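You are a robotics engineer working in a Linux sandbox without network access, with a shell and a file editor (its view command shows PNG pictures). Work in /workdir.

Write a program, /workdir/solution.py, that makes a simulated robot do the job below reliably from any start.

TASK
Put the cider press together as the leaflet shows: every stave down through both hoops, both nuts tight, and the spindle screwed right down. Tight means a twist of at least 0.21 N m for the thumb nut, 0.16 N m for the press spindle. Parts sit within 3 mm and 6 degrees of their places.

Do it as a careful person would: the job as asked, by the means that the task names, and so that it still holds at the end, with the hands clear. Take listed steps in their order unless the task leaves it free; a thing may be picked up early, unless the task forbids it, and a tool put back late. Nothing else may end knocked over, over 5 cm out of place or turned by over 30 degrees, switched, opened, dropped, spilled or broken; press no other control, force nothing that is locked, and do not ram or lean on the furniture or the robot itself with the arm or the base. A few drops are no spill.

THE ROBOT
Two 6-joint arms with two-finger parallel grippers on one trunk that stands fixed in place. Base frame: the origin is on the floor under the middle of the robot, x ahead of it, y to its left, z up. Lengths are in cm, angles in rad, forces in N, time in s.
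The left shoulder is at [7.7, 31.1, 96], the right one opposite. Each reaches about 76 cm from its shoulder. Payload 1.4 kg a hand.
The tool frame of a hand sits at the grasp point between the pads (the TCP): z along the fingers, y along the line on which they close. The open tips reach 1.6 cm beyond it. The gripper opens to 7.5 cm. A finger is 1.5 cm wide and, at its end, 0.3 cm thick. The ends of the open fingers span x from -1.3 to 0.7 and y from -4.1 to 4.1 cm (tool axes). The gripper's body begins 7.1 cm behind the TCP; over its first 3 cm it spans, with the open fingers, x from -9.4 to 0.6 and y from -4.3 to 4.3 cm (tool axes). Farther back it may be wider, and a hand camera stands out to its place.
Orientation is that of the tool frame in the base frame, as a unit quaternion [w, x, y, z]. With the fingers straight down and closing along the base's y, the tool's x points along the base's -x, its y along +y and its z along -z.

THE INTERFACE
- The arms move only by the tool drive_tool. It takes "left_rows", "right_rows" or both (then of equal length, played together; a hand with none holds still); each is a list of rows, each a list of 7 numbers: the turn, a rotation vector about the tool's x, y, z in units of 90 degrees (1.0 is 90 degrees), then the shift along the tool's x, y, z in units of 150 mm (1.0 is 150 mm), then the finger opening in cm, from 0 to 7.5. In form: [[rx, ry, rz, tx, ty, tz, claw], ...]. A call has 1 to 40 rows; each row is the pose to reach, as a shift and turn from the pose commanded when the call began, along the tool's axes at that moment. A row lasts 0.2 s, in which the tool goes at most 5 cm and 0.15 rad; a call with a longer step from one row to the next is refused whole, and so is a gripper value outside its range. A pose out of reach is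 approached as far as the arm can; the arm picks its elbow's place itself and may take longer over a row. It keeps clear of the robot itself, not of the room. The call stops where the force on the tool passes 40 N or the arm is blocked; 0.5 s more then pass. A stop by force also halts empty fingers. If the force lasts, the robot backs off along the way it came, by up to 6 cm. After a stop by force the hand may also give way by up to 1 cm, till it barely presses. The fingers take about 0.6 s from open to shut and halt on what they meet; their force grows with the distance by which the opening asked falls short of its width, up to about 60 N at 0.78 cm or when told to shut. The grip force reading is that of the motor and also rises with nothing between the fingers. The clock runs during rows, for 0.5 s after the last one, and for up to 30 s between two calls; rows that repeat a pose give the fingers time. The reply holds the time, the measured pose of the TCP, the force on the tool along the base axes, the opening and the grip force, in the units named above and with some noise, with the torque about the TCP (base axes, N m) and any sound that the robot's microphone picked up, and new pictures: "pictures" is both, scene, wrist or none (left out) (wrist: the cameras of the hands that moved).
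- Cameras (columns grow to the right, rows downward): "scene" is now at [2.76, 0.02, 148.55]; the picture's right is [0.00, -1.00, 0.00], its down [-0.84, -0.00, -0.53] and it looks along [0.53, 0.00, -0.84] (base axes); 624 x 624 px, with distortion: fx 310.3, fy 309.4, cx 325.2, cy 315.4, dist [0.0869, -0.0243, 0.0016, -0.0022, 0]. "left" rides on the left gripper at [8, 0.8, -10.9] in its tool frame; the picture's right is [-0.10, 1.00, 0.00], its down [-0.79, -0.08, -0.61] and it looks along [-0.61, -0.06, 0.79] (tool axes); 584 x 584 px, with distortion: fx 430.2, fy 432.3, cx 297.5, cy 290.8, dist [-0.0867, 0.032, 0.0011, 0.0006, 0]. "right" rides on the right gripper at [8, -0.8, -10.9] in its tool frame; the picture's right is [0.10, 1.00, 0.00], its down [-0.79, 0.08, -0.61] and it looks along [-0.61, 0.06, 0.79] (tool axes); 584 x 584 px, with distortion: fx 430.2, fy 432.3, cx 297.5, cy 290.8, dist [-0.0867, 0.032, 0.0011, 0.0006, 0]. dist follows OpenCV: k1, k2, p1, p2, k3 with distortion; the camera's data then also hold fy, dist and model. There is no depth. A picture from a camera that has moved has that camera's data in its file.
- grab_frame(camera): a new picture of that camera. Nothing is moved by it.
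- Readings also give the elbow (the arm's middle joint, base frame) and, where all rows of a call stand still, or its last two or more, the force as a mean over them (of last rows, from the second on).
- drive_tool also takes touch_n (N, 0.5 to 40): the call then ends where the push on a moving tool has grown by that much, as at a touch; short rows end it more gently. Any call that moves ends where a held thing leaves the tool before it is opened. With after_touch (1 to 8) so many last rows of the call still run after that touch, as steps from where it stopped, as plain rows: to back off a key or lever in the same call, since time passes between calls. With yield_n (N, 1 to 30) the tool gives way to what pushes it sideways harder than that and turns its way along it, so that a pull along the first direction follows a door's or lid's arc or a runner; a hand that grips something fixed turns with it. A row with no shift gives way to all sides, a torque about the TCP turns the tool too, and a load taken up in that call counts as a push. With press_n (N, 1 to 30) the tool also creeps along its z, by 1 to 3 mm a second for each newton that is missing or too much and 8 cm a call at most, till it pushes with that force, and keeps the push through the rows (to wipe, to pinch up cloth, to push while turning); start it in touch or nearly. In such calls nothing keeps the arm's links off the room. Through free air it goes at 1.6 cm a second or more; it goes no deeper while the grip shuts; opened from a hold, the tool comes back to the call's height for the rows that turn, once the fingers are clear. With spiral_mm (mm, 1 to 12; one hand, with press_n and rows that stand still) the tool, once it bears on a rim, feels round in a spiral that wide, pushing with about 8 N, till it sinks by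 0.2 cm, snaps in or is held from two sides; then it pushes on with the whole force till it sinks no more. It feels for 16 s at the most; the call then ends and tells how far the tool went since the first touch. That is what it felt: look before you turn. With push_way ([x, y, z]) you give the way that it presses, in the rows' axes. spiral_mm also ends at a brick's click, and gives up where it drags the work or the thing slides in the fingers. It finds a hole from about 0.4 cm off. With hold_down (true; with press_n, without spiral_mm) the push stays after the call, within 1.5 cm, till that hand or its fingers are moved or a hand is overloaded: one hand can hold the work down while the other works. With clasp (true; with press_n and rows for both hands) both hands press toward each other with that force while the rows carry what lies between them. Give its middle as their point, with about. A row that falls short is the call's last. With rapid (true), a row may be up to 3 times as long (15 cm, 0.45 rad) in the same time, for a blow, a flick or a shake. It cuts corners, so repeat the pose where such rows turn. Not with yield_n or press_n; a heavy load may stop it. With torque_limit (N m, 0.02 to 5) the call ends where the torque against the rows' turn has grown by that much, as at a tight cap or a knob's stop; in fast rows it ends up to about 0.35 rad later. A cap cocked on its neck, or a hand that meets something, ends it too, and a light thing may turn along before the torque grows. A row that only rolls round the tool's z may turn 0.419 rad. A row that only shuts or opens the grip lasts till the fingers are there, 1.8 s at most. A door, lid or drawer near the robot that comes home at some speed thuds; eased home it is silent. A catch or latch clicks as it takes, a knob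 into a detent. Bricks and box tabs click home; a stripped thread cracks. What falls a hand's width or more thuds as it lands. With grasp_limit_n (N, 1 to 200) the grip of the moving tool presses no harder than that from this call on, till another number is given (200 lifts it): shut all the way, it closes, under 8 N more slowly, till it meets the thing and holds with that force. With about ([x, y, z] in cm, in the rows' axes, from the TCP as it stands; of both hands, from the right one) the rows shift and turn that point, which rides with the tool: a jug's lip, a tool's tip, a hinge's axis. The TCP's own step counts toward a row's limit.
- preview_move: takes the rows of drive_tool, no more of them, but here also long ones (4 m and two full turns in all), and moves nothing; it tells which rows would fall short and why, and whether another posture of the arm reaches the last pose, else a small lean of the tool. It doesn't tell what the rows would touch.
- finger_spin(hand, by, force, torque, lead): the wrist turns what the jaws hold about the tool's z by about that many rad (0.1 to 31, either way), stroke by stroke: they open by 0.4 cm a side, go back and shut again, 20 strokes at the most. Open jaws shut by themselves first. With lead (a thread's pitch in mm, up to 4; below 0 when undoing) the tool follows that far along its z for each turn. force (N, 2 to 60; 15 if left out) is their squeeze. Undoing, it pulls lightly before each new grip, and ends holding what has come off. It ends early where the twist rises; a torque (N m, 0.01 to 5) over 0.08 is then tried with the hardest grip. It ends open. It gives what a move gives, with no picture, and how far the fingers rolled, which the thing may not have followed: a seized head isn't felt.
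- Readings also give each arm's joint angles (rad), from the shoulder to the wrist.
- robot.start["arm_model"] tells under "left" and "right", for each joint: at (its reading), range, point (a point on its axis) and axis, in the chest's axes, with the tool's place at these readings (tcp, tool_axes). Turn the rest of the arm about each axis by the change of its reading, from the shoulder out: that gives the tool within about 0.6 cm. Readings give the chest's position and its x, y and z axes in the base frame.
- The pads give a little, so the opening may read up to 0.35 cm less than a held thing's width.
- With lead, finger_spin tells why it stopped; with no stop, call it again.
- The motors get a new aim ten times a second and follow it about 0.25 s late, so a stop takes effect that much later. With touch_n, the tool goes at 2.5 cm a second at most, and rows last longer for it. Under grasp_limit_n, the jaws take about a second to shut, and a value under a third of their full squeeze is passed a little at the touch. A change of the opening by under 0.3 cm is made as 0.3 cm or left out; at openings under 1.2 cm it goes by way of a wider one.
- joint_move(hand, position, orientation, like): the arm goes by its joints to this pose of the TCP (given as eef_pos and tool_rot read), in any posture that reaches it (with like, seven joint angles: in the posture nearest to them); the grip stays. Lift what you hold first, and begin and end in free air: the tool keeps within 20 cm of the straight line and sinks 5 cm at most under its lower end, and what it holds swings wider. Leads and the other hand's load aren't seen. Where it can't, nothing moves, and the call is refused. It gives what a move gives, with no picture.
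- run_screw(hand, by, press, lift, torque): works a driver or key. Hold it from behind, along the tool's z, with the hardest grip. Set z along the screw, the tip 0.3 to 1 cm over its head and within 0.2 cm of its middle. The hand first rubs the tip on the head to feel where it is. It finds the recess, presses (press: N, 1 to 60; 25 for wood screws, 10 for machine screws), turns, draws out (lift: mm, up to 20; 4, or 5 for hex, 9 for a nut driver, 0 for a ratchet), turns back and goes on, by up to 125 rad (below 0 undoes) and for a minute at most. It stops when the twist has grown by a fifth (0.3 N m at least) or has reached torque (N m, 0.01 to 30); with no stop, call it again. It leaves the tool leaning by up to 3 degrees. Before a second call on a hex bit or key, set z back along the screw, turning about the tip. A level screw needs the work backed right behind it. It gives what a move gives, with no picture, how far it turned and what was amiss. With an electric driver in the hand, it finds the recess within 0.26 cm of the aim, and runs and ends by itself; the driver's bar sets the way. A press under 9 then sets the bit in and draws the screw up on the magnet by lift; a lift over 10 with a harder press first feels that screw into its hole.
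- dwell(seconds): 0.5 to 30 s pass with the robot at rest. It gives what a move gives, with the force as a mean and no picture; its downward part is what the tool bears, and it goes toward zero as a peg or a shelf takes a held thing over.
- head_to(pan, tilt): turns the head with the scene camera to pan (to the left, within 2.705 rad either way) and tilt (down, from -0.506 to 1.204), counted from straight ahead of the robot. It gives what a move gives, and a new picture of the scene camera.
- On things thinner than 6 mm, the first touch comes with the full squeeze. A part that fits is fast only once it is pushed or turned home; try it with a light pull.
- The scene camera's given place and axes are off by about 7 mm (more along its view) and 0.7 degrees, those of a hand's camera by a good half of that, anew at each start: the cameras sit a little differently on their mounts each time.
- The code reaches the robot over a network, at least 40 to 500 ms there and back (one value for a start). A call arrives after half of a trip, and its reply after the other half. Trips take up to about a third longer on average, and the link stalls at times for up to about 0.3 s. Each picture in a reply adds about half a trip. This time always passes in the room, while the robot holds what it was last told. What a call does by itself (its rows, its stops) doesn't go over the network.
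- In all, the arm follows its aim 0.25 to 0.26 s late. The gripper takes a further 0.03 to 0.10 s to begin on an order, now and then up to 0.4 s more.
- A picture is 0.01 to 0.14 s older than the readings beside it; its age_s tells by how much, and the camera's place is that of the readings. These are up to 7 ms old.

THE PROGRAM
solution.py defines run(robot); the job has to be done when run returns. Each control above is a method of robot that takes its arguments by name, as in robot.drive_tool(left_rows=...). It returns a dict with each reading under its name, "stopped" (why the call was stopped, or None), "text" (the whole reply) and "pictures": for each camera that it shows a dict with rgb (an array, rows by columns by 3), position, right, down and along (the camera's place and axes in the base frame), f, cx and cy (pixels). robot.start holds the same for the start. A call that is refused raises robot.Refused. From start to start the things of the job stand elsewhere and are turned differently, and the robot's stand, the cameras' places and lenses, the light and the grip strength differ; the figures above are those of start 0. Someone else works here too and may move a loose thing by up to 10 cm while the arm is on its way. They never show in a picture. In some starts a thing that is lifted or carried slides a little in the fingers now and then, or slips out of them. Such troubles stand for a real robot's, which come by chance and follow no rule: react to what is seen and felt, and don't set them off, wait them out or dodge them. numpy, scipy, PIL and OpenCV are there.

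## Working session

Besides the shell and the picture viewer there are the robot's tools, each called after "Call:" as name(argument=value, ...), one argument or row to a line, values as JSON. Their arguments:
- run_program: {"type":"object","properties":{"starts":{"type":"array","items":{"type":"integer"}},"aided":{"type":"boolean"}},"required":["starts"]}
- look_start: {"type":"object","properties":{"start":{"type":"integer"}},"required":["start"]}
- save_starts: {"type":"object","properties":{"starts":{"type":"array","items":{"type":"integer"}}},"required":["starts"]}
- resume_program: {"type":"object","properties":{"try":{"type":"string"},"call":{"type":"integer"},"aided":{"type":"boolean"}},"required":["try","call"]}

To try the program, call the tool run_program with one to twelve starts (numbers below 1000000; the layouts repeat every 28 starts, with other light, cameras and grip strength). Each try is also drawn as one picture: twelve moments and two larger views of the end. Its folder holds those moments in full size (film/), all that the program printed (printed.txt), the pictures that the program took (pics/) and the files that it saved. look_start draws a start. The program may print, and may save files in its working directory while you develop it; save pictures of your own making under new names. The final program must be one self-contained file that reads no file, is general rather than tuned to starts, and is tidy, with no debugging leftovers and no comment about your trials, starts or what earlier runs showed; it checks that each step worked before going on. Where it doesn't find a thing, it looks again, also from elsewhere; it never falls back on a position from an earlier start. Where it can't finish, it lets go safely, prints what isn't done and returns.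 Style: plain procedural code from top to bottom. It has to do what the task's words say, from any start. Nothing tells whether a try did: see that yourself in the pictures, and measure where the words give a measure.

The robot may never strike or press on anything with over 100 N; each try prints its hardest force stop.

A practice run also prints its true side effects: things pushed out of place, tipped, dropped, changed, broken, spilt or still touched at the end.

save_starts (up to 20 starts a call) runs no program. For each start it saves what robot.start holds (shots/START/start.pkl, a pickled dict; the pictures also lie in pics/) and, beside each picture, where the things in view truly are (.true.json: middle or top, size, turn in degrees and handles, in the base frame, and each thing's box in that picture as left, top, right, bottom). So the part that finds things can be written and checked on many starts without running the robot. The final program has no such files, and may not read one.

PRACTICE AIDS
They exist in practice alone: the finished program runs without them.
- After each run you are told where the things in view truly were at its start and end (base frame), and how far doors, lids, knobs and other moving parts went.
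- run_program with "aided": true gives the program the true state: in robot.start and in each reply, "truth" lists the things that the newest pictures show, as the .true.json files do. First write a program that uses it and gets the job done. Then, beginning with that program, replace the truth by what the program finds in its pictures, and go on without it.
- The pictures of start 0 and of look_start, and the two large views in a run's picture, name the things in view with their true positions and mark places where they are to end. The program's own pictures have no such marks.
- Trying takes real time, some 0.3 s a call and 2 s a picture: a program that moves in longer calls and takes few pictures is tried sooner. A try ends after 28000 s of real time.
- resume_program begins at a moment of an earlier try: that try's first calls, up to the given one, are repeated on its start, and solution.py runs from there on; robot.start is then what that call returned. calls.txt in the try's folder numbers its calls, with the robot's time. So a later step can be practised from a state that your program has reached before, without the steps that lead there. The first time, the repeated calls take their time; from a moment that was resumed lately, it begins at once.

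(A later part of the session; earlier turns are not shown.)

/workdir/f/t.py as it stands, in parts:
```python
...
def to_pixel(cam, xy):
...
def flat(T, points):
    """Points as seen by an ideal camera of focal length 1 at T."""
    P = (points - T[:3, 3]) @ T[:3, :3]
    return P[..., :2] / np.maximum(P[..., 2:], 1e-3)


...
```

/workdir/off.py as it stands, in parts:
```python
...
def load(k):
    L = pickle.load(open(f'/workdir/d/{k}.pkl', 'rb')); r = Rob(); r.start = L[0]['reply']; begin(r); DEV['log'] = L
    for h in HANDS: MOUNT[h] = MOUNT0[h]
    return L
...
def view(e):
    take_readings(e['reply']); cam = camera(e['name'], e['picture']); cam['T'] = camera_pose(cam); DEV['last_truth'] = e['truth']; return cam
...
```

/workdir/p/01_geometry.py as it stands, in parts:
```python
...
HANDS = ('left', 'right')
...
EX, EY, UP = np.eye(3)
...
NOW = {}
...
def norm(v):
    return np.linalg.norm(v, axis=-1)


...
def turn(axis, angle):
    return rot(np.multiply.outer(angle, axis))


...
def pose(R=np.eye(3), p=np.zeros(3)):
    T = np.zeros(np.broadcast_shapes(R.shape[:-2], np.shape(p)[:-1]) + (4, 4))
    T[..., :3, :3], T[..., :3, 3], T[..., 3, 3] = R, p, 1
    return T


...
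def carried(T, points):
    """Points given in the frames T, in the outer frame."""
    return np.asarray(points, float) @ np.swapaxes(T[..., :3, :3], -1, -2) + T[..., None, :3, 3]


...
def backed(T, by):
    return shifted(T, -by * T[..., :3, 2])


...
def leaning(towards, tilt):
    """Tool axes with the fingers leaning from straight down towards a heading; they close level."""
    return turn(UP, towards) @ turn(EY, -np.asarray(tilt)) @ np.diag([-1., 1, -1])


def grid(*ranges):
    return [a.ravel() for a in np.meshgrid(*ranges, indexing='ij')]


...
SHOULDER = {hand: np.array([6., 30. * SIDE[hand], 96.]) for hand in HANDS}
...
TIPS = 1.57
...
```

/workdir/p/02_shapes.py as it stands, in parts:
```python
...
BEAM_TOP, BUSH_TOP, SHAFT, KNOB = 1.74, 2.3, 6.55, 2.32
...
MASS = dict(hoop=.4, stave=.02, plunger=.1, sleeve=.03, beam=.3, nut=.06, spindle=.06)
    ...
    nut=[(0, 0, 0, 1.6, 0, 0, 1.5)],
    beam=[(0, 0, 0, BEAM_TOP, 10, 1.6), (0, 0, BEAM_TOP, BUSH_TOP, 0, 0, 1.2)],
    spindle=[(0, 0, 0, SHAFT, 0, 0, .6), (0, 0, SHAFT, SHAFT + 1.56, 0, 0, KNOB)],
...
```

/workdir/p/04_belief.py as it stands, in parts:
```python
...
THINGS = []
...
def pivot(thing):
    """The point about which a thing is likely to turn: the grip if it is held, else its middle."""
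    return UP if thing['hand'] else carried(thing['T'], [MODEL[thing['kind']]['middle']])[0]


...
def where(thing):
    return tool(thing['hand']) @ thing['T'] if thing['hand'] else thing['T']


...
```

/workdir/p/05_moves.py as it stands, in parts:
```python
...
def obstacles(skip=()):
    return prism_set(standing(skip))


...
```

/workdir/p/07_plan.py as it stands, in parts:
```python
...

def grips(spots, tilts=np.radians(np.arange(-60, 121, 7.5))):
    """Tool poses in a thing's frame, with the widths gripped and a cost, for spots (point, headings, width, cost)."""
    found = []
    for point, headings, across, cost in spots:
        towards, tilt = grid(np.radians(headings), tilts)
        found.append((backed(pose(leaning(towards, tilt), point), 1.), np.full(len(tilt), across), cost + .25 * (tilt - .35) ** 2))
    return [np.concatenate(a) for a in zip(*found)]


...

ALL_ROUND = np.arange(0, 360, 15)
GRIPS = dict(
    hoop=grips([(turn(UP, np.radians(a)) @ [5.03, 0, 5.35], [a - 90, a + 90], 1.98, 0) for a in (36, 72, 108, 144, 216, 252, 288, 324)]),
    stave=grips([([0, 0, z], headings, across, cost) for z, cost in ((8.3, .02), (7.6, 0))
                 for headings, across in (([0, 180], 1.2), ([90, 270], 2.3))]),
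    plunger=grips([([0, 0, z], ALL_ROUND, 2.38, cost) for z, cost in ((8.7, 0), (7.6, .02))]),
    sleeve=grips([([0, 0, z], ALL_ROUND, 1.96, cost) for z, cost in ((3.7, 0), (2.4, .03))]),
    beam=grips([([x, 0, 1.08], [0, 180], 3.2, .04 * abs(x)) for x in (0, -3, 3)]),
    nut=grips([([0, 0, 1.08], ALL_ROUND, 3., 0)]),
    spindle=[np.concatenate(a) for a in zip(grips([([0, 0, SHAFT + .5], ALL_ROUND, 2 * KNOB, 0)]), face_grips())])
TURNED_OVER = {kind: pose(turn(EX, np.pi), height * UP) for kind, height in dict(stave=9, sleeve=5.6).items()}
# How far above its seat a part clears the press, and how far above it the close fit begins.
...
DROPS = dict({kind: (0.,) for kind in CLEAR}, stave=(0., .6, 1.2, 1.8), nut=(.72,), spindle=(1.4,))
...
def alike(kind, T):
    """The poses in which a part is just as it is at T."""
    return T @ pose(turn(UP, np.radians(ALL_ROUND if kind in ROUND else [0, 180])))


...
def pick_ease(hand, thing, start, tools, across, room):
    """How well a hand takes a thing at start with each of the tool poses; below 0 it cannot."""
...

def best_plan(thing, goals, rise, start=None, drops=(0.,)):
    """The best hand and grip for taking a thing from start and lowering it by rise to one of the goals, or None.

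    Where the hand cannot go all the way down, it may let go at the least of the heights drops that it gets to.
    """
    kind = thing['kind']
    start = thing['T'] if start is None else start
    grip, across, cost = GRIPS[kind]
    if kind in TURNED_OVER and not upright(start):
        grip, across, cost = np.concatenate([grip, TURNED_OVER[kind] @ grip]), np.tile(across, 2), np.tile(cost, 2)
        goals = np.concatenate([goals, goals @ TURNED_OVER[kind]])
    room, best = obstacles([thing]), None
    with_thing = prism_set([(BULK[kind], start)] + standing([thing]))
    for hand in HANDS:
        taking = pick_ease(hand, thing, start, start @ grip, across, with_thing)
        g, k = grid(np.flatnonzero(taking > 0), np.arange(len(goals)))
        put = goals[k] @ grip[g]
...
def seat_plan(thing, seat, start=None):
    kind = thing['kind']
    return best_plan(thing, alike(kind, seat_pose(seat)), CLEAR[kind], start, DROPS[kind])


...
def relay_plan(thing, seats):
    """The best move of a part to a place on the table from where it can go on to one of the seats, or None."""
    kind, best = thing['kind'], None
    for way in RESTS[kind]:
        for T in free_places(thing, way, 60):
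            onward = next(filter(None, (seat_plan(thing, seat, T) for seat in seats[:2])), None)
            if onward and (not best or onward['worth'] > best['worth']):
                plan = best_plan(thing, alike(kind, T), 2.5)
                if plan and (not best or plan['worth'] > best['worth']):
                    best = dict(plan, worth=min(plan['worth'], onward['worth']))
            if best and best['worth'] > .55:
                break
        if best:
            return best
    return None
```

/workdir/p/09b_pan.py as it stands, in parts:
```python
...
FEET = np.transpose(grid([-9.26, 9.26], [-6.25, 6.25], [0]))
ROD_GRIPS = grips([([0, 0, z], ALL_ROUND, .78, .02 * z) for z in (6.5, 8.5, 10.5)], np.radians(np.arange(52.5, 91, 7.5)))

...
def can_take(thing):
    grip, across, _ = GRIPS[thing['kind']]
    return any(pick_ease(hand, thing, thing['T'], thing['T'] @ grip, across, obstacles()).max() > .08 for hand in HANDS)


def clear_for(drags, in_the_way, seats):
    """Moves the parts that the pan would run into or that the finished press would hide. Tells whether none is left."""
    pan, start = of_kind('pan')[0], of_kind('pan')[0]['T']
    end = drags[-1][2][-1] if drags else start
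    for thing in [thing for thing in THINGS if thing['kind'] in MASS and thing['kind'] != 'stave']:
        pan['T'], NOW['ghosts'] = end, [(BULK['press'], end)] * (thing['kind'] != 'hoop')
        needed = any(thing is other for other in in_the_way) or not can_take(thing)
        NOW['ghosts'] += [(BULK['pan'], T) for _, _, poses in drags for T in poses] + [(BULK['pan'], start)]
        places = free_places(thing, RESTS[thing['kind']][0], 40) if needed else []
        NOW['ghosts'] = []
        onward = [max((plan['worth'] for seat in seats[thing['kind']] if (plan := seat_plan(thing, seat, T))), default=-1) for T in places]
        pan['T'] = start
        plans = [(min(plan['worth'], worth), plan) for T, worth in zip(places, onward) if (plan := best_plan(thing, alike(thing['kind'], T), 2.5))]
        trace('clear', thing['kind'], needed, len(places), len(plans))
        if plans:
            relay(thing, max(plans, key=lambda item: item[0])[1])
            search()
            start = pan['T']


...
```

```bash
cd /workdir && cat t6.py t9.py map.py off.py && (export OMP_NUM_THREADS=1; (python t6.py $(seq 0 2 26) > d/a.txt 2>&1 &) ; (python t6.py $(seq 1 2 27) > d/b.txt 2>&1 &) )
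```

```text
from off import *
def make_things():
    for kind in ('leaflet', 'pan', 'rack'): t = new_thing(kind)
    for x, y in zip(*grid(np.arange(-2, 3) * 4.6, [-2.6, 2.6])): new_thing('stave', pose(p=[x, y, .6]), t)
    for kind in ('hoop', 'beam', 'plunger', 'block', 'spindle', 'sleeve', 'sleeve', 'nut', 'nut'): new_thing(kind)
def errors(truth):
    s = ''; pan = of_kind('pan')[0]['T']; Tp = [T for kk, T, _ in truth if kk == 'pan'][0]
    for t in THINGS:
        if t['lost']: s += ' LOST ' + t['kind']; continue
        tr = [T for kk, T, _ in truth if kk == t['kind'] and kk not in ('spindle', 'nut')]
        if tr:
            T = min(tr, key=lambda T: norm(T[:3, 3] - t['T'][:3, 3])); d = twist_to(T, t['T'])
            yaw = 0 if t['kind'] in ROUND else wrapped(d[5], 2 * np.pi if t['kind'] == 'pan' else np.pi)
            if norm(d[:3]) > 3.5 or abs(yaw) > .1: s += ' BAD %s %s' % (t['kind'], d)
    return s + ' pan%s' % (pan[:3, 3] - Tp[:3, 3])
for k in map(int, sys.argv[1:]):
    L = load(k); make_things(); t0 = time.time(); DEV['out'] = open(f'f/det{k}.txt', 'w')
    for i in (1, 2, 3): map_table(view(L[i]))
    e0 = L[2 if k == 11 else 3]; scene = view(e0); truth = true_things(L)
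    review(scene, False); s = 'scene:' + errors(truth)
    for h, order in (('left', (5, 4, 6, 7)), ('right', (9, 8, 10, 11))):
        cams = []
        for i in order:
            cam = view(L[i]); cams.append(cam); fit_mount(cams, MOUNT0[h]); review(cam, False)
    take_readings(e0['reply']); map_table(scene)
    print(k, '%.0fs' % (time.time() - t0), s, '| hands:', errors(truth), 'unchecked', [t['kind'] for t in THINGS if not t['checked'] and t['kind'] != 'stave'], [l.split()[3] for l in open(f'f/det{k}.txt') if 'refuted' in l], 'front %.1f' % (norm(NOW['table'][0][:2, 3] @ NOW['table'][0][:2, :1]) - NOW['table'][1][0]), NOW['table'][1] * 2, flush=True)
    pickle.dump((THINGS, NOW['table'], NOW['walls']), open(f'd/things{k}.pkl', 'wb'))
    cam = scene; im = cam['rgb'][..., ::-1].astype(np.uint8).copy(); im = cv2.resize(im, None, fx=1.5, fy=1.5); B = bodies_of(others_than([])); e = outline(cam, camera_pose(cam), B, len(B), 2.5)
    for p in (e['uv'] + .5) * 1.5 - .5: im[int(p[1] + .5), int(p[0] + .5)] = 255, 0, 0
    T, half = NOW['table']; cv2.polylines(im, [(to_pixel(cam, flat(camera_pose(cam), carried(T, np.array([[-1, -1, 0], [1, -1, 0], [1, 1, 0], [-1, 1, 0]]) * np.r_[half, 0]))) * 1.5).astype(np.int32)], True, (0, 255, 255))
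    cv2.imwrite(f'v/det{k}.png', im[280:640, 120:860])
from off import *
exec(open('map.py').read())
tiles = []
for k in range(28):
    TH, table, walls = pickle.load(open(f'd/things{k}.pkl', 'rb')); im = draw_map(TH, table)[:300, 45:465].copy(); cv2.putText(im, str(k), (5, 25), 0, .8, (0, 0, 0), 2); tiles.append(im)
cv2.imwrite('v/a.png', np.vstack([np.hstack(tiles[i:i + 4]) for i in range(0, 28, 4)]))
def draw_map(things, table, size=(110, 170), extra=()):
    S = 3.; im = np.full((int(size[0] * S), int(size[1] * S), 3), 255, np.uint8)
    def px(P): return np.c_[(size[1] / 2 - P[:, 1]) * S, (size[0] - 5 - P[:, 0]) * S].astype(np.int32)
    T, half = table; cv2.fillConvexPoly(im, px(carried(T, np.array([[-1, -1, 0], [1, -1, 0], [1, 1, 0], [-1, 1, 0]]) * np.r_[half, 0])), (215, 240, 215))
    for h in HANDS:
        for r in (55, 70): cv2.circle(im, tuple(px(SHOULDER[h][None])[0].tolist()), int(r * S), (190, 190, 190), 1)
    col = dict(pan=(60, 60, 230), rack=(40, 80, 130), stave=(120, 200, 255), hoop=(160, 160, 160), beam=(0, 0, 140), plunger=(0, 150, 220), block=(40, 80, 130), spindle=(200, 0, 200), sleeve=(0, 0, 0), nut=(0, 200, 200), leaflet=(240, 200, 150))
    for kind, T in [(t['kind'], t['T']) for t in things if not t['lost'] and not t['hand']]:
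        for c, paint in zip(MODEL[kind]['corners'], MODEL[kind]['paint']):
            cv2.fillConvexPoly(im, cv2.convexHull(px(carried(T, c))), (255, 255, 255) if kind == 'pan' and paint == STEEL else col[kind])
    for kind, T in extra: cv2.polylines(im, [cv2.convexHull(px(carried(T, MODEL[kind]['points'])))], True, col[kind])
    return im
# offline harness: from off import * ; load(k) -> list of cams with readings
import os, sys, glob
os.chdir('/workdir/f')
exec(''.join(open(f).read() for f in sorted(glob.glob('/workdir/p/0*.py'))) + open('/workdir/p/dev.py').read())
os.chdir('/workdir')
DEV['save'] = False
class Rob: pass
def load(k):
    L = pickle.load(open(f'/workdir/d/{k}.pkl', 'rb')); r = Rob(); r.start = L[0]['reply']; begin(r); DEV['log'] = L
    for h in HANDS: MOUNT[h] = MOUNT0[h]
    return L
MOUNT0 = dict(MOUNT)
def view(e):
    take_readings(e['reply']); cam = camera(e['name'], e['picture']); cam['T'] = camera_pose(cam); DEV['last_truth'] = e['truth']; return cam
def unbend(cam, uv):
    K = np.array([[cam['f'][0], 0, cam['c'][0]], [0, cam['f'][1], cam['c'][1]], [0, 0, 1]])
    return cv2.undistortPoints(np.asarray(uv, float).reshape(-1, 1, 2), K, np.array(cam['dist'], float))[:, 0]
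def ground(cam, uv, z=74.):
    d = np.c_[unbend(cam, uv), np.ones(len(uv))] @ cam['T'][:3, :3].T
    return cam['T'][:3, 3] + d * (z - cam['T'][2, 3]) / d[:, 2:]
def true_things(L):
    out = {}
    for e in L:
        for t in e['truth']:
            kind = NAMES.get(t['name'], 'block' if t['name'] == 'spindle holder' else t['name'])
            out[kind, round(t['centre'][0]), round(t['centre'][1])] = kind, t
    res = []
    for kind, t in out.values():
        R = turn(UP, np.radians(t['yaw'])); res.append((kind, pose(R, np.array(t['centre']) - R @ dict(MIDDLE, block=[0, 0, 1.65]).get(kind, [0, 0, 0])), t))
    st = [T for k, T, _ in res if k == 'stave']
    if len(st) == 10: res.append(('rack', pose(st[0][:3, :3], np.r_[np.mean([T[:2, 3] for T in st], 0), 74]), None))
    return res
```

View /workdir/start0/pics/000_scene.png

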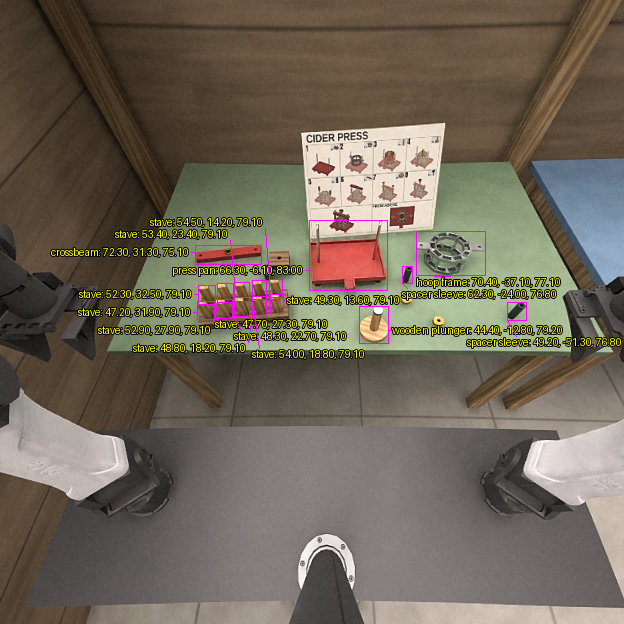

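```bash
cd /workdir && sleep 270; cat d/a.txt d/b.txt | sort -n | cut -c1-260
```

```text
0 12s scene: pan[-1.95 0.85 -0.04] | hands:  LOST sleeve pan[-1.54 1.18 -0.04] unchecked ['leaflet', 'pan', 'rack', 'hoop', 'beam', 'sleeve', 'nut', 'nut'] ['sleeve'] front 38.1 [79.43 126.09]
1 11s scene: pan[-0.74 -0.15 -0.05] | hands:  pan[-0.69 -0.26 -0.05] unchecked ['leaflet', 'beam', 'plunger', 'block', 'spindle', 'sleeve'] [] front 38.8 [78.70 126.16]
2 11s scene: pan[-2.34 0.53 -0.04] | hands:  pan[-1.87 0.25 -0.04] unchecked ['leaflet', 'pan', 'rack', 'plunger', 'block', 'spindle', 'nut'] [] front 38.0 [79.00 126.00]
3 11s scene: pan[-0.70 1.01 -0.03] | hands:  pan[-0.67 0.77 -0.03] unchecked ['leaflet', 'rack', 'plunger', 'nut'] [] front 29.0 [78.00 126.00]
4 12s scene: LOST sleeve pan[-2.08 0.18 -0.02] | hands:  LOST plunger pan[-1.31 0.12 -0.02] unchecked ['leaflet', 'pan', 'rack', 'beam', 'block', 'spindle', 'sleeve'] ['plunger'] front 39.0 [78.00 126.00]
5 12s scene: pan[-1.73 0.40 -0.04] | hands:  pan[-1.70 0.51 -0.04] unchecked ['leaflet', 'rack', 'sleeve', 'nut', 'nut'] [] front 28.0 [79.00 126.00]
6 12s scene: pan[-1.01 0.56 -0.01] | hands:  pan[-0.97 0.29 -0.01] unchecked ['leaflet', 'pan', 'rack', 'hoop', 'block', 'sleeve'] ['plunger'] front 39.0 [80.00 126.00]
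7 14s scene: LOST spindle pan[-1.15 0.64 -0.01] | hands:  pan[-0.98 0.53 -0.01] unchecked ['leaflet', 'block', 'sleeve', 'nut'] ['nut'] front 39.0 [78.00 125.00]
8 12s scene: pan[-1.78 0.59 -0.02] | hands:  pan[-1.43 0.41 -0.02] unchecked ['leaflet', 'pan', 'rack', 'sleeve', 'sleeve'] [] front 39.0 [78.00 126.00]
9 12s scene: LOST hoop pan[-1.10 0.50 -0.01] | hands:  pan[-1.07 0.20 -0.01] unchecked ['leaflet', 'pan', 'block', 'spindle'] [] front 39.0 [78.00 126.00]
10 12s scene: BAD hoop [-3.59 -0.72 -0.04 0.00 0.01 -0.01] pan[-3.12 -1.30 -0.02] | hands:  pan[-2.42 -0.79 -0.02] unchecked ['leaflet', 'hoop', 'beam', 'block'] [] front 38.0 [79.00 126.00]
11 15s scene: LOST sleeve LOST sleeve LOST nut LOST nut pan[1.01 -1.72 0.02] | hands:  LOST sleeve LOST sleeve LOST nut LOST nut pan[0.47 -1.10 0.02] unchecked ['leaflet', 'pan', 'hoop', 'beam', 'plunger', 'sleeve', 'sleeve', 'nut', 'nut'] [] front 36.0 [82.06
12 11s scene: pan[-0.11 0.22 -0.01] | hands:  pan[-0.23 0.29 -0.01] unchecked ['leaflet', 'pan', 'rack', 'sleeve'] [] front 34.5 [78.33 126.25]
13 12s scene: pan[-0.68 -0.44 -0.02] | hands:  pan[-0.72 -0.61 -0.02] unchecked ['leaflet', 'rack', 'sleeve', 'nut'] [] front 28.7 [78.94 125.09]
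14 11s scene: pan[-0.56 0.43 -0.03] | hands:  pan[-0.54 0.32 -0.03] unchecked ['leaflet', 'hoop', 'plunger', 'block', 'spindle', 'nut'] [] front 38.7 [78.79 126.17]
15 12s scene: pan[-0.69 -0.03 -0.02] | hands:  pan[-0.80 0.08 -0.02] unchecked ['leaflet', 'rack', 'plunger', 'block', 'sleeve', 'sleeve'] [] front 39.0 [79.00 126.00]
16 13s scene: pan[-0.35 0.15 -0.02] | hands:  pan[-0.61 0.12 -0.02] unchecked ['leaflet', 'beam', 'plunger', 'spindle', 'sleeve', 'nut'] [] front 34.2 [78.48 125.54]
17 12s scene: pan[-1.15 -0.47 -0.01] | hands:  pan[-1.26 -0.59 -0.01] unchecked ['leaflet', 'pan', 'block', 'spindle', 'sleeve'] [] front 38.5 [78.26 126.01]
18 11s scene: pan[-1.47 0.65 -0.03] | hands:  pan[-1.06 0.85 -0.03] unchecked ['leaflet', 'beam', 'block', 'spindle', 'sleeve', 'sleeve'] [] front 38.0 [79.00 126.00]
19 12s scene: pan[-0.46 0.73 -0.04] | hands:  pan[-0.44 0.53 -0.04] unchecked ['leaflet', 'rack', 'sleeve', 'nut'] [] front 25.0 [79.00 125.00]
20 12s scene: pan[-0.62 0.09 -0.02] | hands:  pan[-0.75 -0.10 -0.02] unchecked ['leaflet', 'rack', 'hoop', 'spindle', 'nut'] [] front 34.0 [79.00 126.00]
21 11s scene: pan[-1.18 0.14 -0.02] | hands:  pan[-0.74 -0.26 -0.02] unchecked ['leaflet', 'pan', 'rack', 'hoop', 'beam', 'block', 'spindle'] [] front 39.0 [79.00 125.00]
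22 12s scene: pan[-1.54 -0.19 -0.03] | hands:  pan[-1.50 -0.11 -0.03] unchecked ['leaflet', 'rack', 'beam', 'sleeve', 'nut'] [] front 23.2 [78.23 125.57]
23 12s scene: LOST spindle pan[-1.16 0.07 -0.01] | hands:  pan[-1.27 0.07 -0.01] unchecked ['leaflet', 'rack', 'beam', 'sleeve', 'nut', 'nut'] [] front 23.4 [78.25 126.30]
24 11s scene: pan[-1.24 -0.14 -0.03] | hands:  pan[-0.75 -0.08 -0.03] unchecked ['leaflet', 'rack', 'plunger', 'nut', 'nut'] [] front 34.0 [80.00 126.00]
25 11s scene: pan[-0.05 0.28 -0.03] | hands:  pan[0.02 0.04 -0.03] unchecked ['leaflet', 'rack', 'hoop', 'beam'] [] front 40.0 [79.00 125.00]
26 11s scene: pan[-1.89 -0.07 -0.03] | hands:  pan[-1.77 -0.11 -0.03] unchecked ['leaflet', 'hoop', 'beam', 'sleeve', 'sleeve'] [] front 33.0 [78.00 125.00]
27 12s scene: pan[-0.77 0.07 0.02] | hands:  pan[-0.73 0.18 0.02] unchecked ['leaflet', 'rack', 'beam', 'spindle', 'sleeve', 'nut'] [] front 34.0 [79.00 125.00]
```

```bash
cd /workdir && grep -B3 -A16 refuted f/det0.txt | cut -c1-220 | head -50; echo; grep -B3 -A16 refuted f/det4.txt | cut -c1-220 | head -40; OMP_NUM_THREADS=1 python t9.py
```

```text
[0 23]   see16 l lea:0/0.00 |u|=0.0
[0 29]   see17 r lea:151/0.10 pan:471/0.16 hoo:962/0.11 plu:34/0.00 blo:33/0.01 spi:3/0.01 sle:39/0.00 nut:61/0.00 |u|=2.6
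[0 27]   see18 r lea:35/0.55 pan:448/0.24 rac:106/0.41 sta:38/0.08 sta:40/0.11 sta:31/0.07 sta:39/0.11 sta:30/0.18 sta:38/0.16 sta:31/0.36 sta:38/0.29 sta:25/0.43 sta:35/0.39 bea:89/0.58 plu:19/0.00 blo:55/0.37 spi:52/0.
[0 27] refuted sleeve 0.04 36
[0 27]     spot sleeve [61.39 -23.63 74.03] 1 0.00 0.63
[0 31]   see19 r lea:57/0.32 hoo:876/0.39 sle:36/0.55 nut:15/0.08 |u|=3.3
[0 31]     spot sleeve [60.63 -22.52 73.99] -1 0.00 0.65
[0 34]   see20 r lea:0/0.00 sle:15/0.01 |u|=0.1
[0 34]     spot sleeve [60.65 -22.88 74.00] 0 0.00 0.00

[0 20]   see55 l lea:0/0.00 rac:28/0.00 sta:42/0.24 sta:56/0.01 sta:8/0.52 sta:66/0.07 sta:62/0.04 bea:145/0.19 blo:74/0.06 spi:17/0.08 |u|=1.6
[0 22]   see56 l lea:0/0.00 |u|=0.0
[0 28]   see57 r lea:172/0.46 pan:460/0.51 hoo:963/0.48 plu:65/0.18 blo:36/0.25 spi:44/0.49 sle:31/0.55 nut:64/0.66 nut:46/0.67 |u|=4.3
[0 28] refuted plunger 0.18 65
[0 28]     spot plunger [43.48 -10.83 73.97] -0 0.82 0.63
[0 28]     spot plunger [43.45 -10.86 74.00] -0 0.82 0.63
[0 26]   see58 r lea:99/0.60 pan:429/0.42 rac:106/0.60 sta:29/0.51 sta:24/0.46 sta:38/0.35 sta:28/0.45 sta:40/0.36 sta:30/0.46 sta:43/0.37 sta:31/0.45 sta:45/0.41 sta:38/0.47 hoo:674/0.52 bea:73/0.54 blo:37/0.65 spi:42/0
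[0 26]     spot plunger [43.91 -11.15 73.98] 0 0.74 0.63
[0 26]     spot plunger [43.88 -11.15 74.00] 0 0.74 0.63
[0 31]   see59 r lea:96/0.50 hoo:885/0.54 nut:55/0.75 |u|=2.7
[0 31]     spot plunger [43.73 -11.07 74.00] -0 0.00 0.00
[0 33]   see60 r lea:0/0.00 |u|=0.0
[0 33]     spot plunger [43.73 -11.07 74.00] -0 0.00 0.00
```

View /workdir/v/a.png

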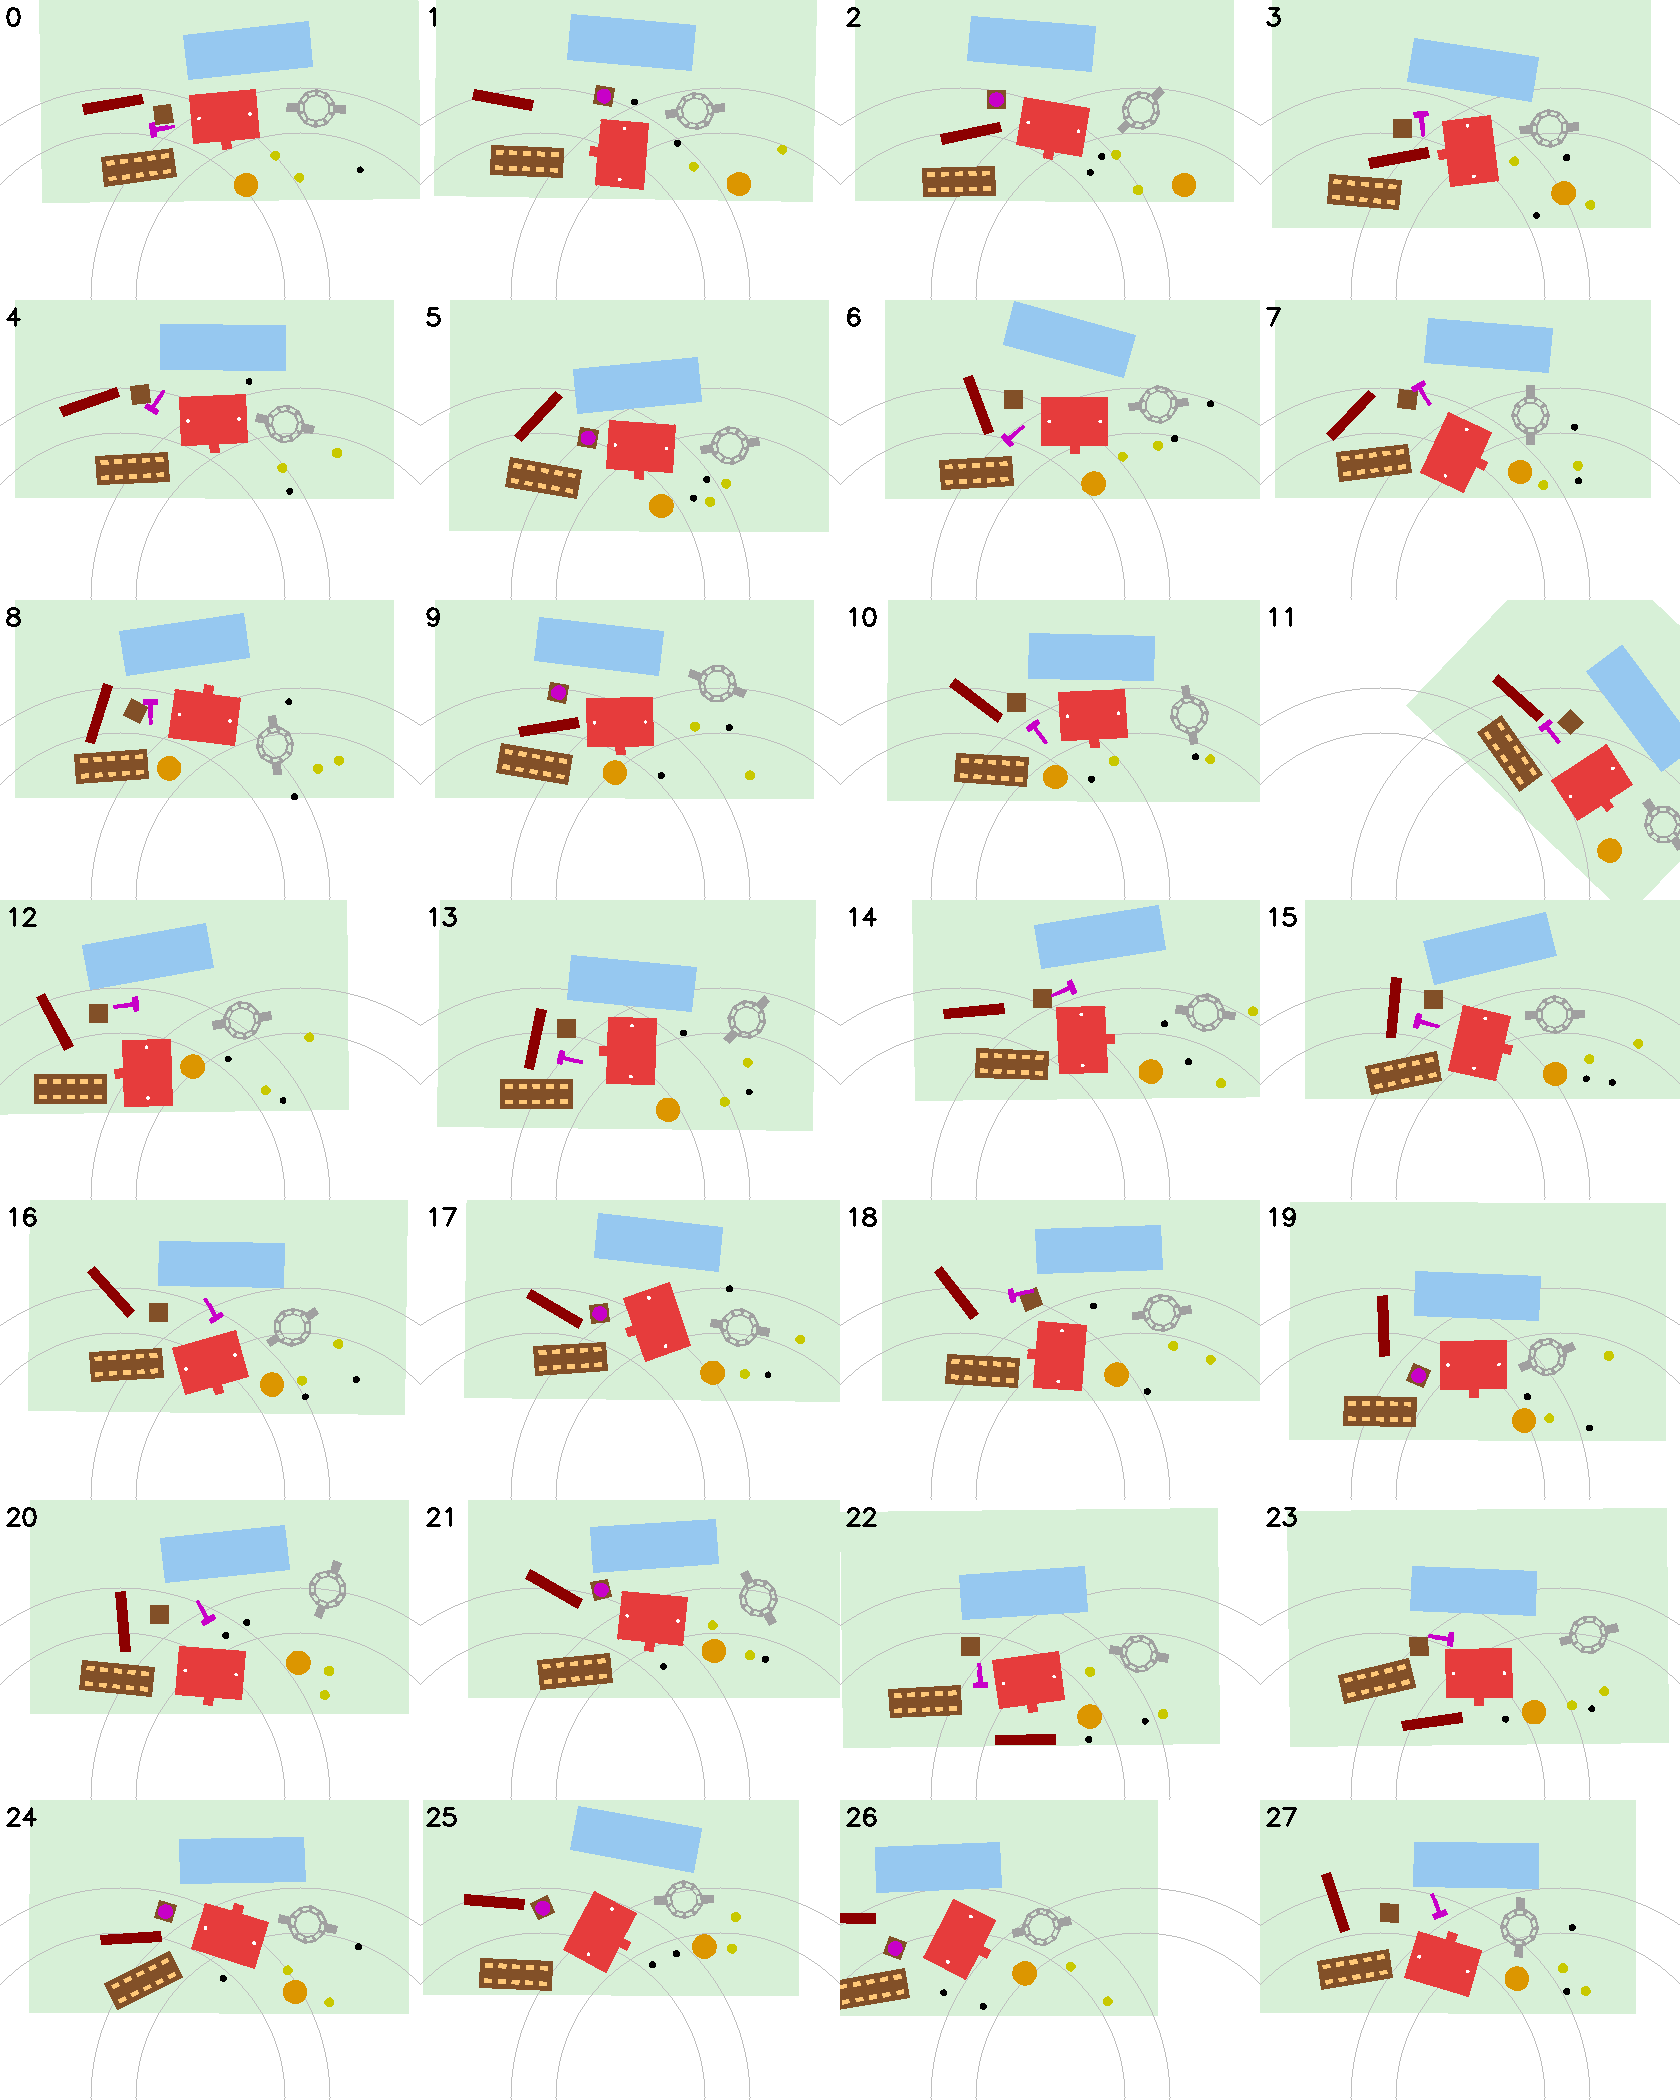

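```bash
cd /workdir && python - <<'E'
import re
s=open('p/07_plan.py').read()
s=s.replace("""    beam=grips([([x, 0, 1.08], [0, 180], 3.2, .04 * abs(x)) for x in (0, -3, 3)]),
""","""    beam=[np.concatenate(a) for a in zip(grips([([x, 0, 1.08], [0, 180], 3.2, .04 * abs(x)) for x in (0, -3, 3)]), bush_grips())],
""")
s=s.replace('''ALL_ROUND = np.arange(0, 360, 15)
''','''def bush_grips():
    """Grips on the beam's low bush, with the fingertips' lower corners down on the beam."""
    towards, tilt = grid(np.radians(ALL_ROUND), np.radians(np.arange(15, 61, 5)))
    R = leaning(towards, tilt)
    T = pose(R, BEAM_TOP * UP + .2 * turn(UP, towards)[:, :, 0] - R @ [.58, 0, TIPS])
    return T, np.full(len(T), 2.4), .6 + .25 * (tilt - .35) ** 2


ALL_ROUND = np.arange(0, 360, 15)
''')
open('p/07_plan.py','w').write(s)
s=open('p/02_shapes.py').read()
s=s.replace("beam=[(0, 0, 0, BEAM_TOP, 10, 1.6), (0, 0, BEAM_TOP, BUSH_TOP, 0, 0, 1.2)],","beam=[(0, 0, 0, BEAM_TOP - .2, 10, 1.6), (0, 0, 1, BUSH_TOP, 0, 0, 1.2)],")
open('p/02_shapes.py','w').write(s)
E
cat > t10.py <<'E'
from off import *
load(0)
for k in range(28):
    TH, NOW['table'], NOW['walls'] = pickle.load(open(f'd/things{k}.pkl', 'rb')); THINGS[:] = [t for t in TH if not t['lost'] and t['kind'] not in ('stave', 'pan')]
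    s = ''
    for t in THINGS:
        if t['kind'] in MASS:
            grip, across, cost = GRIPS[t['kind']]; r = []
            for room in (obstacles(), obstacles([o for o in THINGS if o is not t])):
                w = np.array([pick_ease(h, t, t['T'], t['T'] @ grip, across, room) for h in HANDS])
                r.append((w.max(), np.where(cost < .55, w, -1).max()))
            d = min(norm((t['T'][:3, 3] - SHOULDER[h])[:2]) for h in HANDS)
            if r[0][1] < .2: s += ' | %s d%.0f %.2f/%.2f alone %.2f/%.2f' % (t['kind'], d, *r[0], *r[1])
    print(k, s)
E
OMP_NUM_THREADS=1 python t10.py
```

```text
0  | beam d64 0.30/-0.26 alone 0.30/-0.26
1  | beam d67 0.27/-0.26 alone 0.30/-0.26
2 
3  | spindle d56 -0.26/-0.26 alone 0.27/-0.26
4  | beam d66 0.30/-0.26 alone 0.30/-0.26 | spindle d70 -0.00/-0.00 alone 0.35/0.35 | sleeve d74 -0.01/-0.01 alone -0.01/-0.01
5 
6 
7  | spindle d66 -0.26/-0.26 alone -0.26/-0.26
8  | spindle d59 -0.26/-0.26 alone -0.26/-0.26
9  | hoop d71 -0.05/-0.05 alone -0.05/-0.05 | beam d57 0.32/-0.26 alone 0.32/-0.26
10  | beam d66 0.30/-0.04 alone 0.30/-0.04
11  | beam d68 0.30/-0.06 alone 0.32/-0.06
12 
13 
14  | beam d62 0.30/-0.26 alone 0.30/-0.26 | spindle d73 -0.07/-0.07 alone -0.07/-0.07 | nut d72 -0.00/-0.00 alone -0.00/-0.00
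15 
16  | beam d69 0.30/-0.03 alone 0.30/-0.03
17  | beam d63 0.30/-0.18 alone 0.32/-0.18 | sleeve d69 -0.00/-0.00 alone 0.35/0.35
18  | beam d68 0.32/-0.00 alone 0.32/-0.00 | spindle d73 -0.14/-0.14 alone -0.14/-0.14
19 
20 
21  | beam d70 0.29/-0.26 alone 0.29/-0.26
22 
23 
24  | beam d53 0.32/-0.04 alone 0.32/-0.04
25  | hoop d67 0.08/0.08 alone 0.33/0.33 | beam d67 0.30/-0.26 alone 0.30/-0.26
26  | beam d71 0.09/-0.26 alone 0.09/-0.26
27 
```

```bash
cd /workdir && cat > t11.py <<'E'
from off import *
tiles = []
for k in (7, 14, 18, 8, 4, 3, 23, 0):
    L = load(k); TH, NOW['table'], NOW['walls'] = pickle.load(open(f'd/things{k}.pkl', 'rb'))
    sp = [t for t in TH if t['kind'] == 'spindle'][0]; c = carried(sp['T'], [[0, 0, 4]])[0]
    print(k, c, sp['T'][:3, 2], [(t['name'], t['centre'], t['yaw'], t.get('tilt')) for e in L for t in e['truth'] if 'spindle' in t['name']][:2])
    best = []
    for e in L[4:]:
        cam = view(e); cam['T'] = cam['given']; uv = to_pixel(cam, flat(cam['T'], c))
        if (uv > 40).all() and (uv < 544).all(): best.append((norm(c - cam['T'][:3, 3]), uv, cam))
    if not best: tiles.append(np.zeros((400, 400, 3), np.uint8)); continue
    _, uv, cam = min(best, key=lambda b: b[0]); im = cv2.getRectSubPix(cam['rgb'].astype(np.uint8), (200, 200), tuple(map(float, uv)))[::-1, ::-1, ::-1]
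    im = cv2.resize(im, None, fx=2, fy=2, interpolation=cv2.INTER_CUBIC); cv2.putText(im, str(k), (5, 25), 0, .8, (0, 0, 255), 2); tiles.append(im)
cv2.imwrite('v/a.png', np.vstack([np.hstack(tiles[:4]), np.hstack(tiles[4:])]))
E
OMP_NUM_THREADS=1 python t11.py
```

```text
7 [73.42 15.43 76.28] [0.85 0.52 0.00] []
14 [74.70 -4.18 76.31] [0.38 -0.92 0.00] []
18 [73.87 9.46 76.30] [-0.22 0.97 0.00] []
8 [67.64 19.87 76.29] [1.00 0.02 0.00] []
4 [71.45 17.59 76.31] [-0.83 0.55 0.00] []
3 [63.67 15.97 76.28] [0.99 0.10 0.00] []
23 [58.99 9.71 76.31] [-0.14 -0.99 0.00] []
0 [62.21 15.72 76.29] [-0.16 0.99 0.00] []
```

View /workdir/v/a.png

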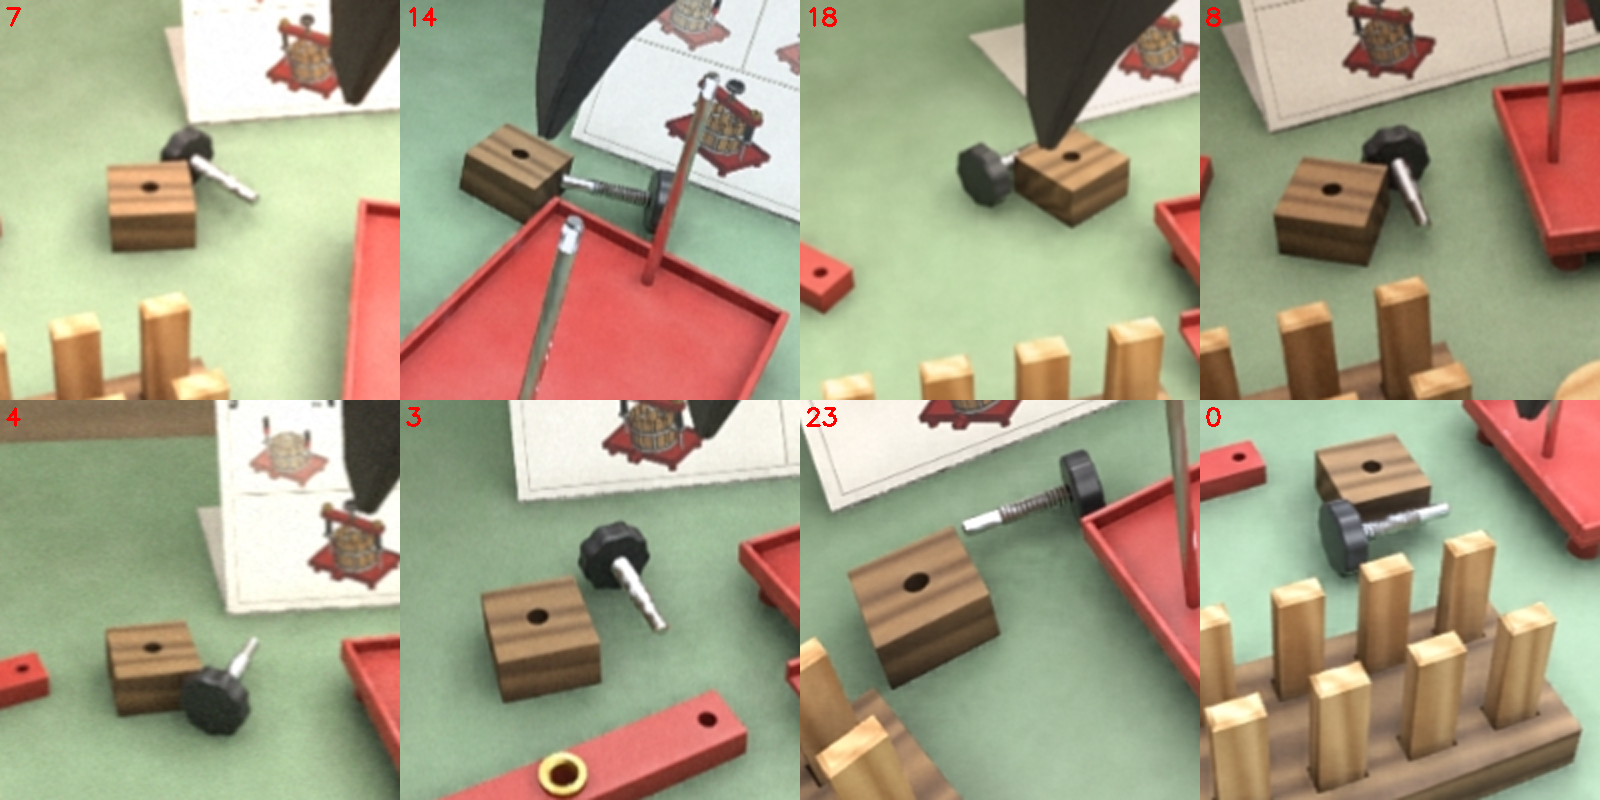

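```bash
cd /workdir && python - <<'E'
s=open('p/07_plan.py').read()
a=s.index('def grips(spots'); b=s.index('TURNED_OVER = ')
s=s[:a]+'''def joined(*sets):
    return [np.concatenate(a) for a in zip(*sets)]


def grips(spots, tilts=np.arange(-60, 121, 7.5), depth=1.):
    """Tool poses in a thing's frame, with the widths gripped and a cost, for spots (point, headings, width, cost)."""
    found = []
    for point, headings, across, cost in spots:
        towards, tilt = grid(np.radians(headings), np.radians(tilts))
        found.append((backed(pose(leaning(towards, tilt), point), depth), np.full(len(tilt), across),
                      cost + .25 * np.minimum(tilt - .35, 1.5) ** 2))
    return joined(*found)


def face_grips(aside, depth, cost):
    """Grips on the two faces of the spindle's knob."""
    towards, roll = grid(np.radians(np.arange(0, 360, 7.5)), [-np.pi / 2, np.pi / 2])
    T = backed(pose(leaning(towards, np.pi / 2) @ turn(UP, roll), (SHAFT + .78) * UP), depth) @ pose(p=aside * EX)
    return T, np.full(len(T), 1.56), np.full(len(T), cost)


def bush_grips():
    """Grips on the beam's low bush, with the fingertips' lower corners down on the beam."""
    towards, tilt = grid(np.radians(ALL_ROUND), np.radians(np.arange(15, 61, 5)))
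    R = leaning(towards, tilt)
    T = pose(R, BEAM_TOP * UP + .2 * turn(UP, towards)[:, :, 0] - R @ [.58, 0, TIPS])
    return T, np.full(len(T), 2.4), .3 + .25 * (tilt - .35) ** 2


def wall_grips(angles, across, cost):
    return grips([(turn(UP, np.radians(a)) @ [across / 2 + 4.04, 0, 5.35], [a - 90, a + 90], across, cost) for a in angles])


ALL_ROUND = np.arange(0, 360, 15)
GRIPS = dict(
    hoop=wall_grips((36, 72, 108, 144, 216, 252, 288, 324), 1.98, 0),
    stave=grips([([0, 0, z], headings, across, cost) for z, cost in ((8.3, .02), (7.6, 0))
                 for headings, across in (([0, 180], 1.2), ([90, 270], 2.3))]),
    plunger=grips([([0, 0, z], ALL_ROUND, 2.38, cost) for z, cost in ((8.7, 0), (7.6, .02))]),
    sleeve=grips([([0, 0, z], ALL_ROUND, 1.96, cost) for z, cost in ((3.7, 0), (2.4, .03), (4.9, .08))]),
    beam=grips([([x, 0, 1.08], [0, 180], 3.2, .04 * abs(x)) for x in (0, -3, 3)]),
    nut=grips([([0, 0, 1.08], ALL_ROUND, 3., 0)], np.arange(-60, 121, 5)),
    spindle=joined(grips([([0, 0, SHAFT + .5], ALL_ROUND, 2 * KNOB, 0)]), face_grips(0, 2.55, .3)))
# Further grips, too slight for fitting a part but good enough for moving it about the table.
ANY_GRIPS = dict(
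    GRIPS,
    hoop=joined(GRIPS['hoop'], wall_grips(range(18, 360, 36), 2.3, .3)),
    beam=joined(GRIPS['beam'], bush_grips()),
    spindle=joined(GRIPS['spindle'], face_grips(-1.3, 2.1, .4), face_grips(1.3, 2.1, .4),
                   grips([([0, 0, z], ALL_ROUND, across, cost) for z, across, cost in ((4.8, 1.1, .1), (3, 1.1, .2), (1.1, .94, .3))],
                         np.arange(22.5, 165, 7.5), .8)))
'''+s[b:]
s=s.replace('''def best_plan(thing, goals, rise, start=None, drops=(0.,)):''','''def best_plan(thing, goals, rise=2.5, start=None, drops=(0.,), choice=ANY_GRIPS):''')
s=s.replace("    grip, across, cost = GRIPS[kind]\n    if kind in TURNED_OVER","    grip, across, cost = choice[kind]\n    if kind in TURNED_OVER")
s=s.replace("CLEAR[kind], start, DROPS[kind])","CLEAR[kind], start, DROPS[kind], GRIPS)")
s=s.replace("best_plan(thing, alike(kind, T), 2.5)","best_plan(thing, alike(kind, T))")
open('p/07_plan.py','w').write(s)
s=open('p/09b_pan.py').read()
s=s.replace("np.radians(np.arange(52.5, 91, 7.5)))","np.arange(52.5, 91, 7.5))").replace("alike(thing['kind'], T), 2.5)","alike(thing['kind'], T))").replace("GRIPS[thing['kind']]","ANY_GRIPS[thing['kind']]")
open('p/09b_pan.py','w').write(s)
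E
cat > t10.py <<'E'
from off import *
load(0)
for k in range(28):
    TH, NOW['table'], NOW['walls'] = pickle.load(open(f'd/things{k}.pkl', 'rb')); THINGS[:] = [t for t in TH if not t['lost'] and t['kind'] not in ('stave', 'pan')]
    s = ''
    for t in THINGS:
        if t['kind'] in MASS:
            grip, across, cost = ANY_GRIPS[t['kind']]; r = []
            for room in (obstacles(), obstacles([o for o in THINGS if o is not t])):
                w = np.array([pick_ease(h, t, t['T'], t['T'] @ grip, across, room) for h in HANDS])
                r.append((w.max(), w[:, :len(GRIPS[t['kind']][0])].max()))
            d = min(norm((pivot(t) - SHOULDER[h])[:2]) for h in HANDS)
            if r[0][1] < .2: s += ' | %s d%.0f %.2f/%.2f alone %.2f/%.2f' % (t['kind'], d, *r[0], *r[1])
    print(k, s)
E
OMP_NUM_THREADS=1 python t10.py
```

```text
0  | beam d64 0.30/-0.26 alone 0.30/-0.26
1  | beam d67 0.27/-0.26 alone 0.30/-0.26
2 
3  | spindle d61 0.35/-0.26 alone 0.35/0.27
4  | beam d66 0.30/-0.26 alone 0.30/-0.26 | spindle d65 -0.00/-0.00 alone 0.35/0.35 | sleeve d74 -0.01/-0.01 alone -0.01/-0.01
5 
6 
7  | spindle d70 0.35/-0.26 alone 0.35/-0.26
8  | spindle d64 0.35/-0.26 alone 0.35/-0.26
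9  | hoop d71 -0.05/-0.05 alone -0.05/-0.05 | beam d57 0.32/-0.26 alone 0.32/-0.26
10  | beam d66 0.30/-0.04 alone 0.30/-0.04
11  | beam d68 0.30/-0.02 alone 0.32/-0.02
12 
13 
14  | beam d62 0.30/-0.26 alone 0.30/-0.26 | spindle d73 -0.05/-0.07 alone -0.05/-0.07 | nut d72 -0.00/-0.00 alone -0.00/-0.00
15 
16  | beam d69 0.30/-0.03 alone 0.30/-0.03
17  | beam d63 0.30/-0.18 alone 0.32/-0.18 | sleeve d69 -0.00/-0.00 alone 0.35/0.35
18  | beam d68 0.32/-0.00 alone 0.32/-0.00 | spindle d70 0.31/0.10 alone 0.31/0.10
19 
20 
21  | beam d70 0.29/-0.26 alone 0.29/-0.26
22 
23 
24  | beam d53 0.32/-0.04 alone 0.32/-0.04
25  | hoop d67 0.29/0.08 alone 0.33/0.33 | beam d67 0.30/-0.26 alone 0.30/-0.26
26  | beam d71 0.09/-0.26 alone 0.09/-0.26
27 
```

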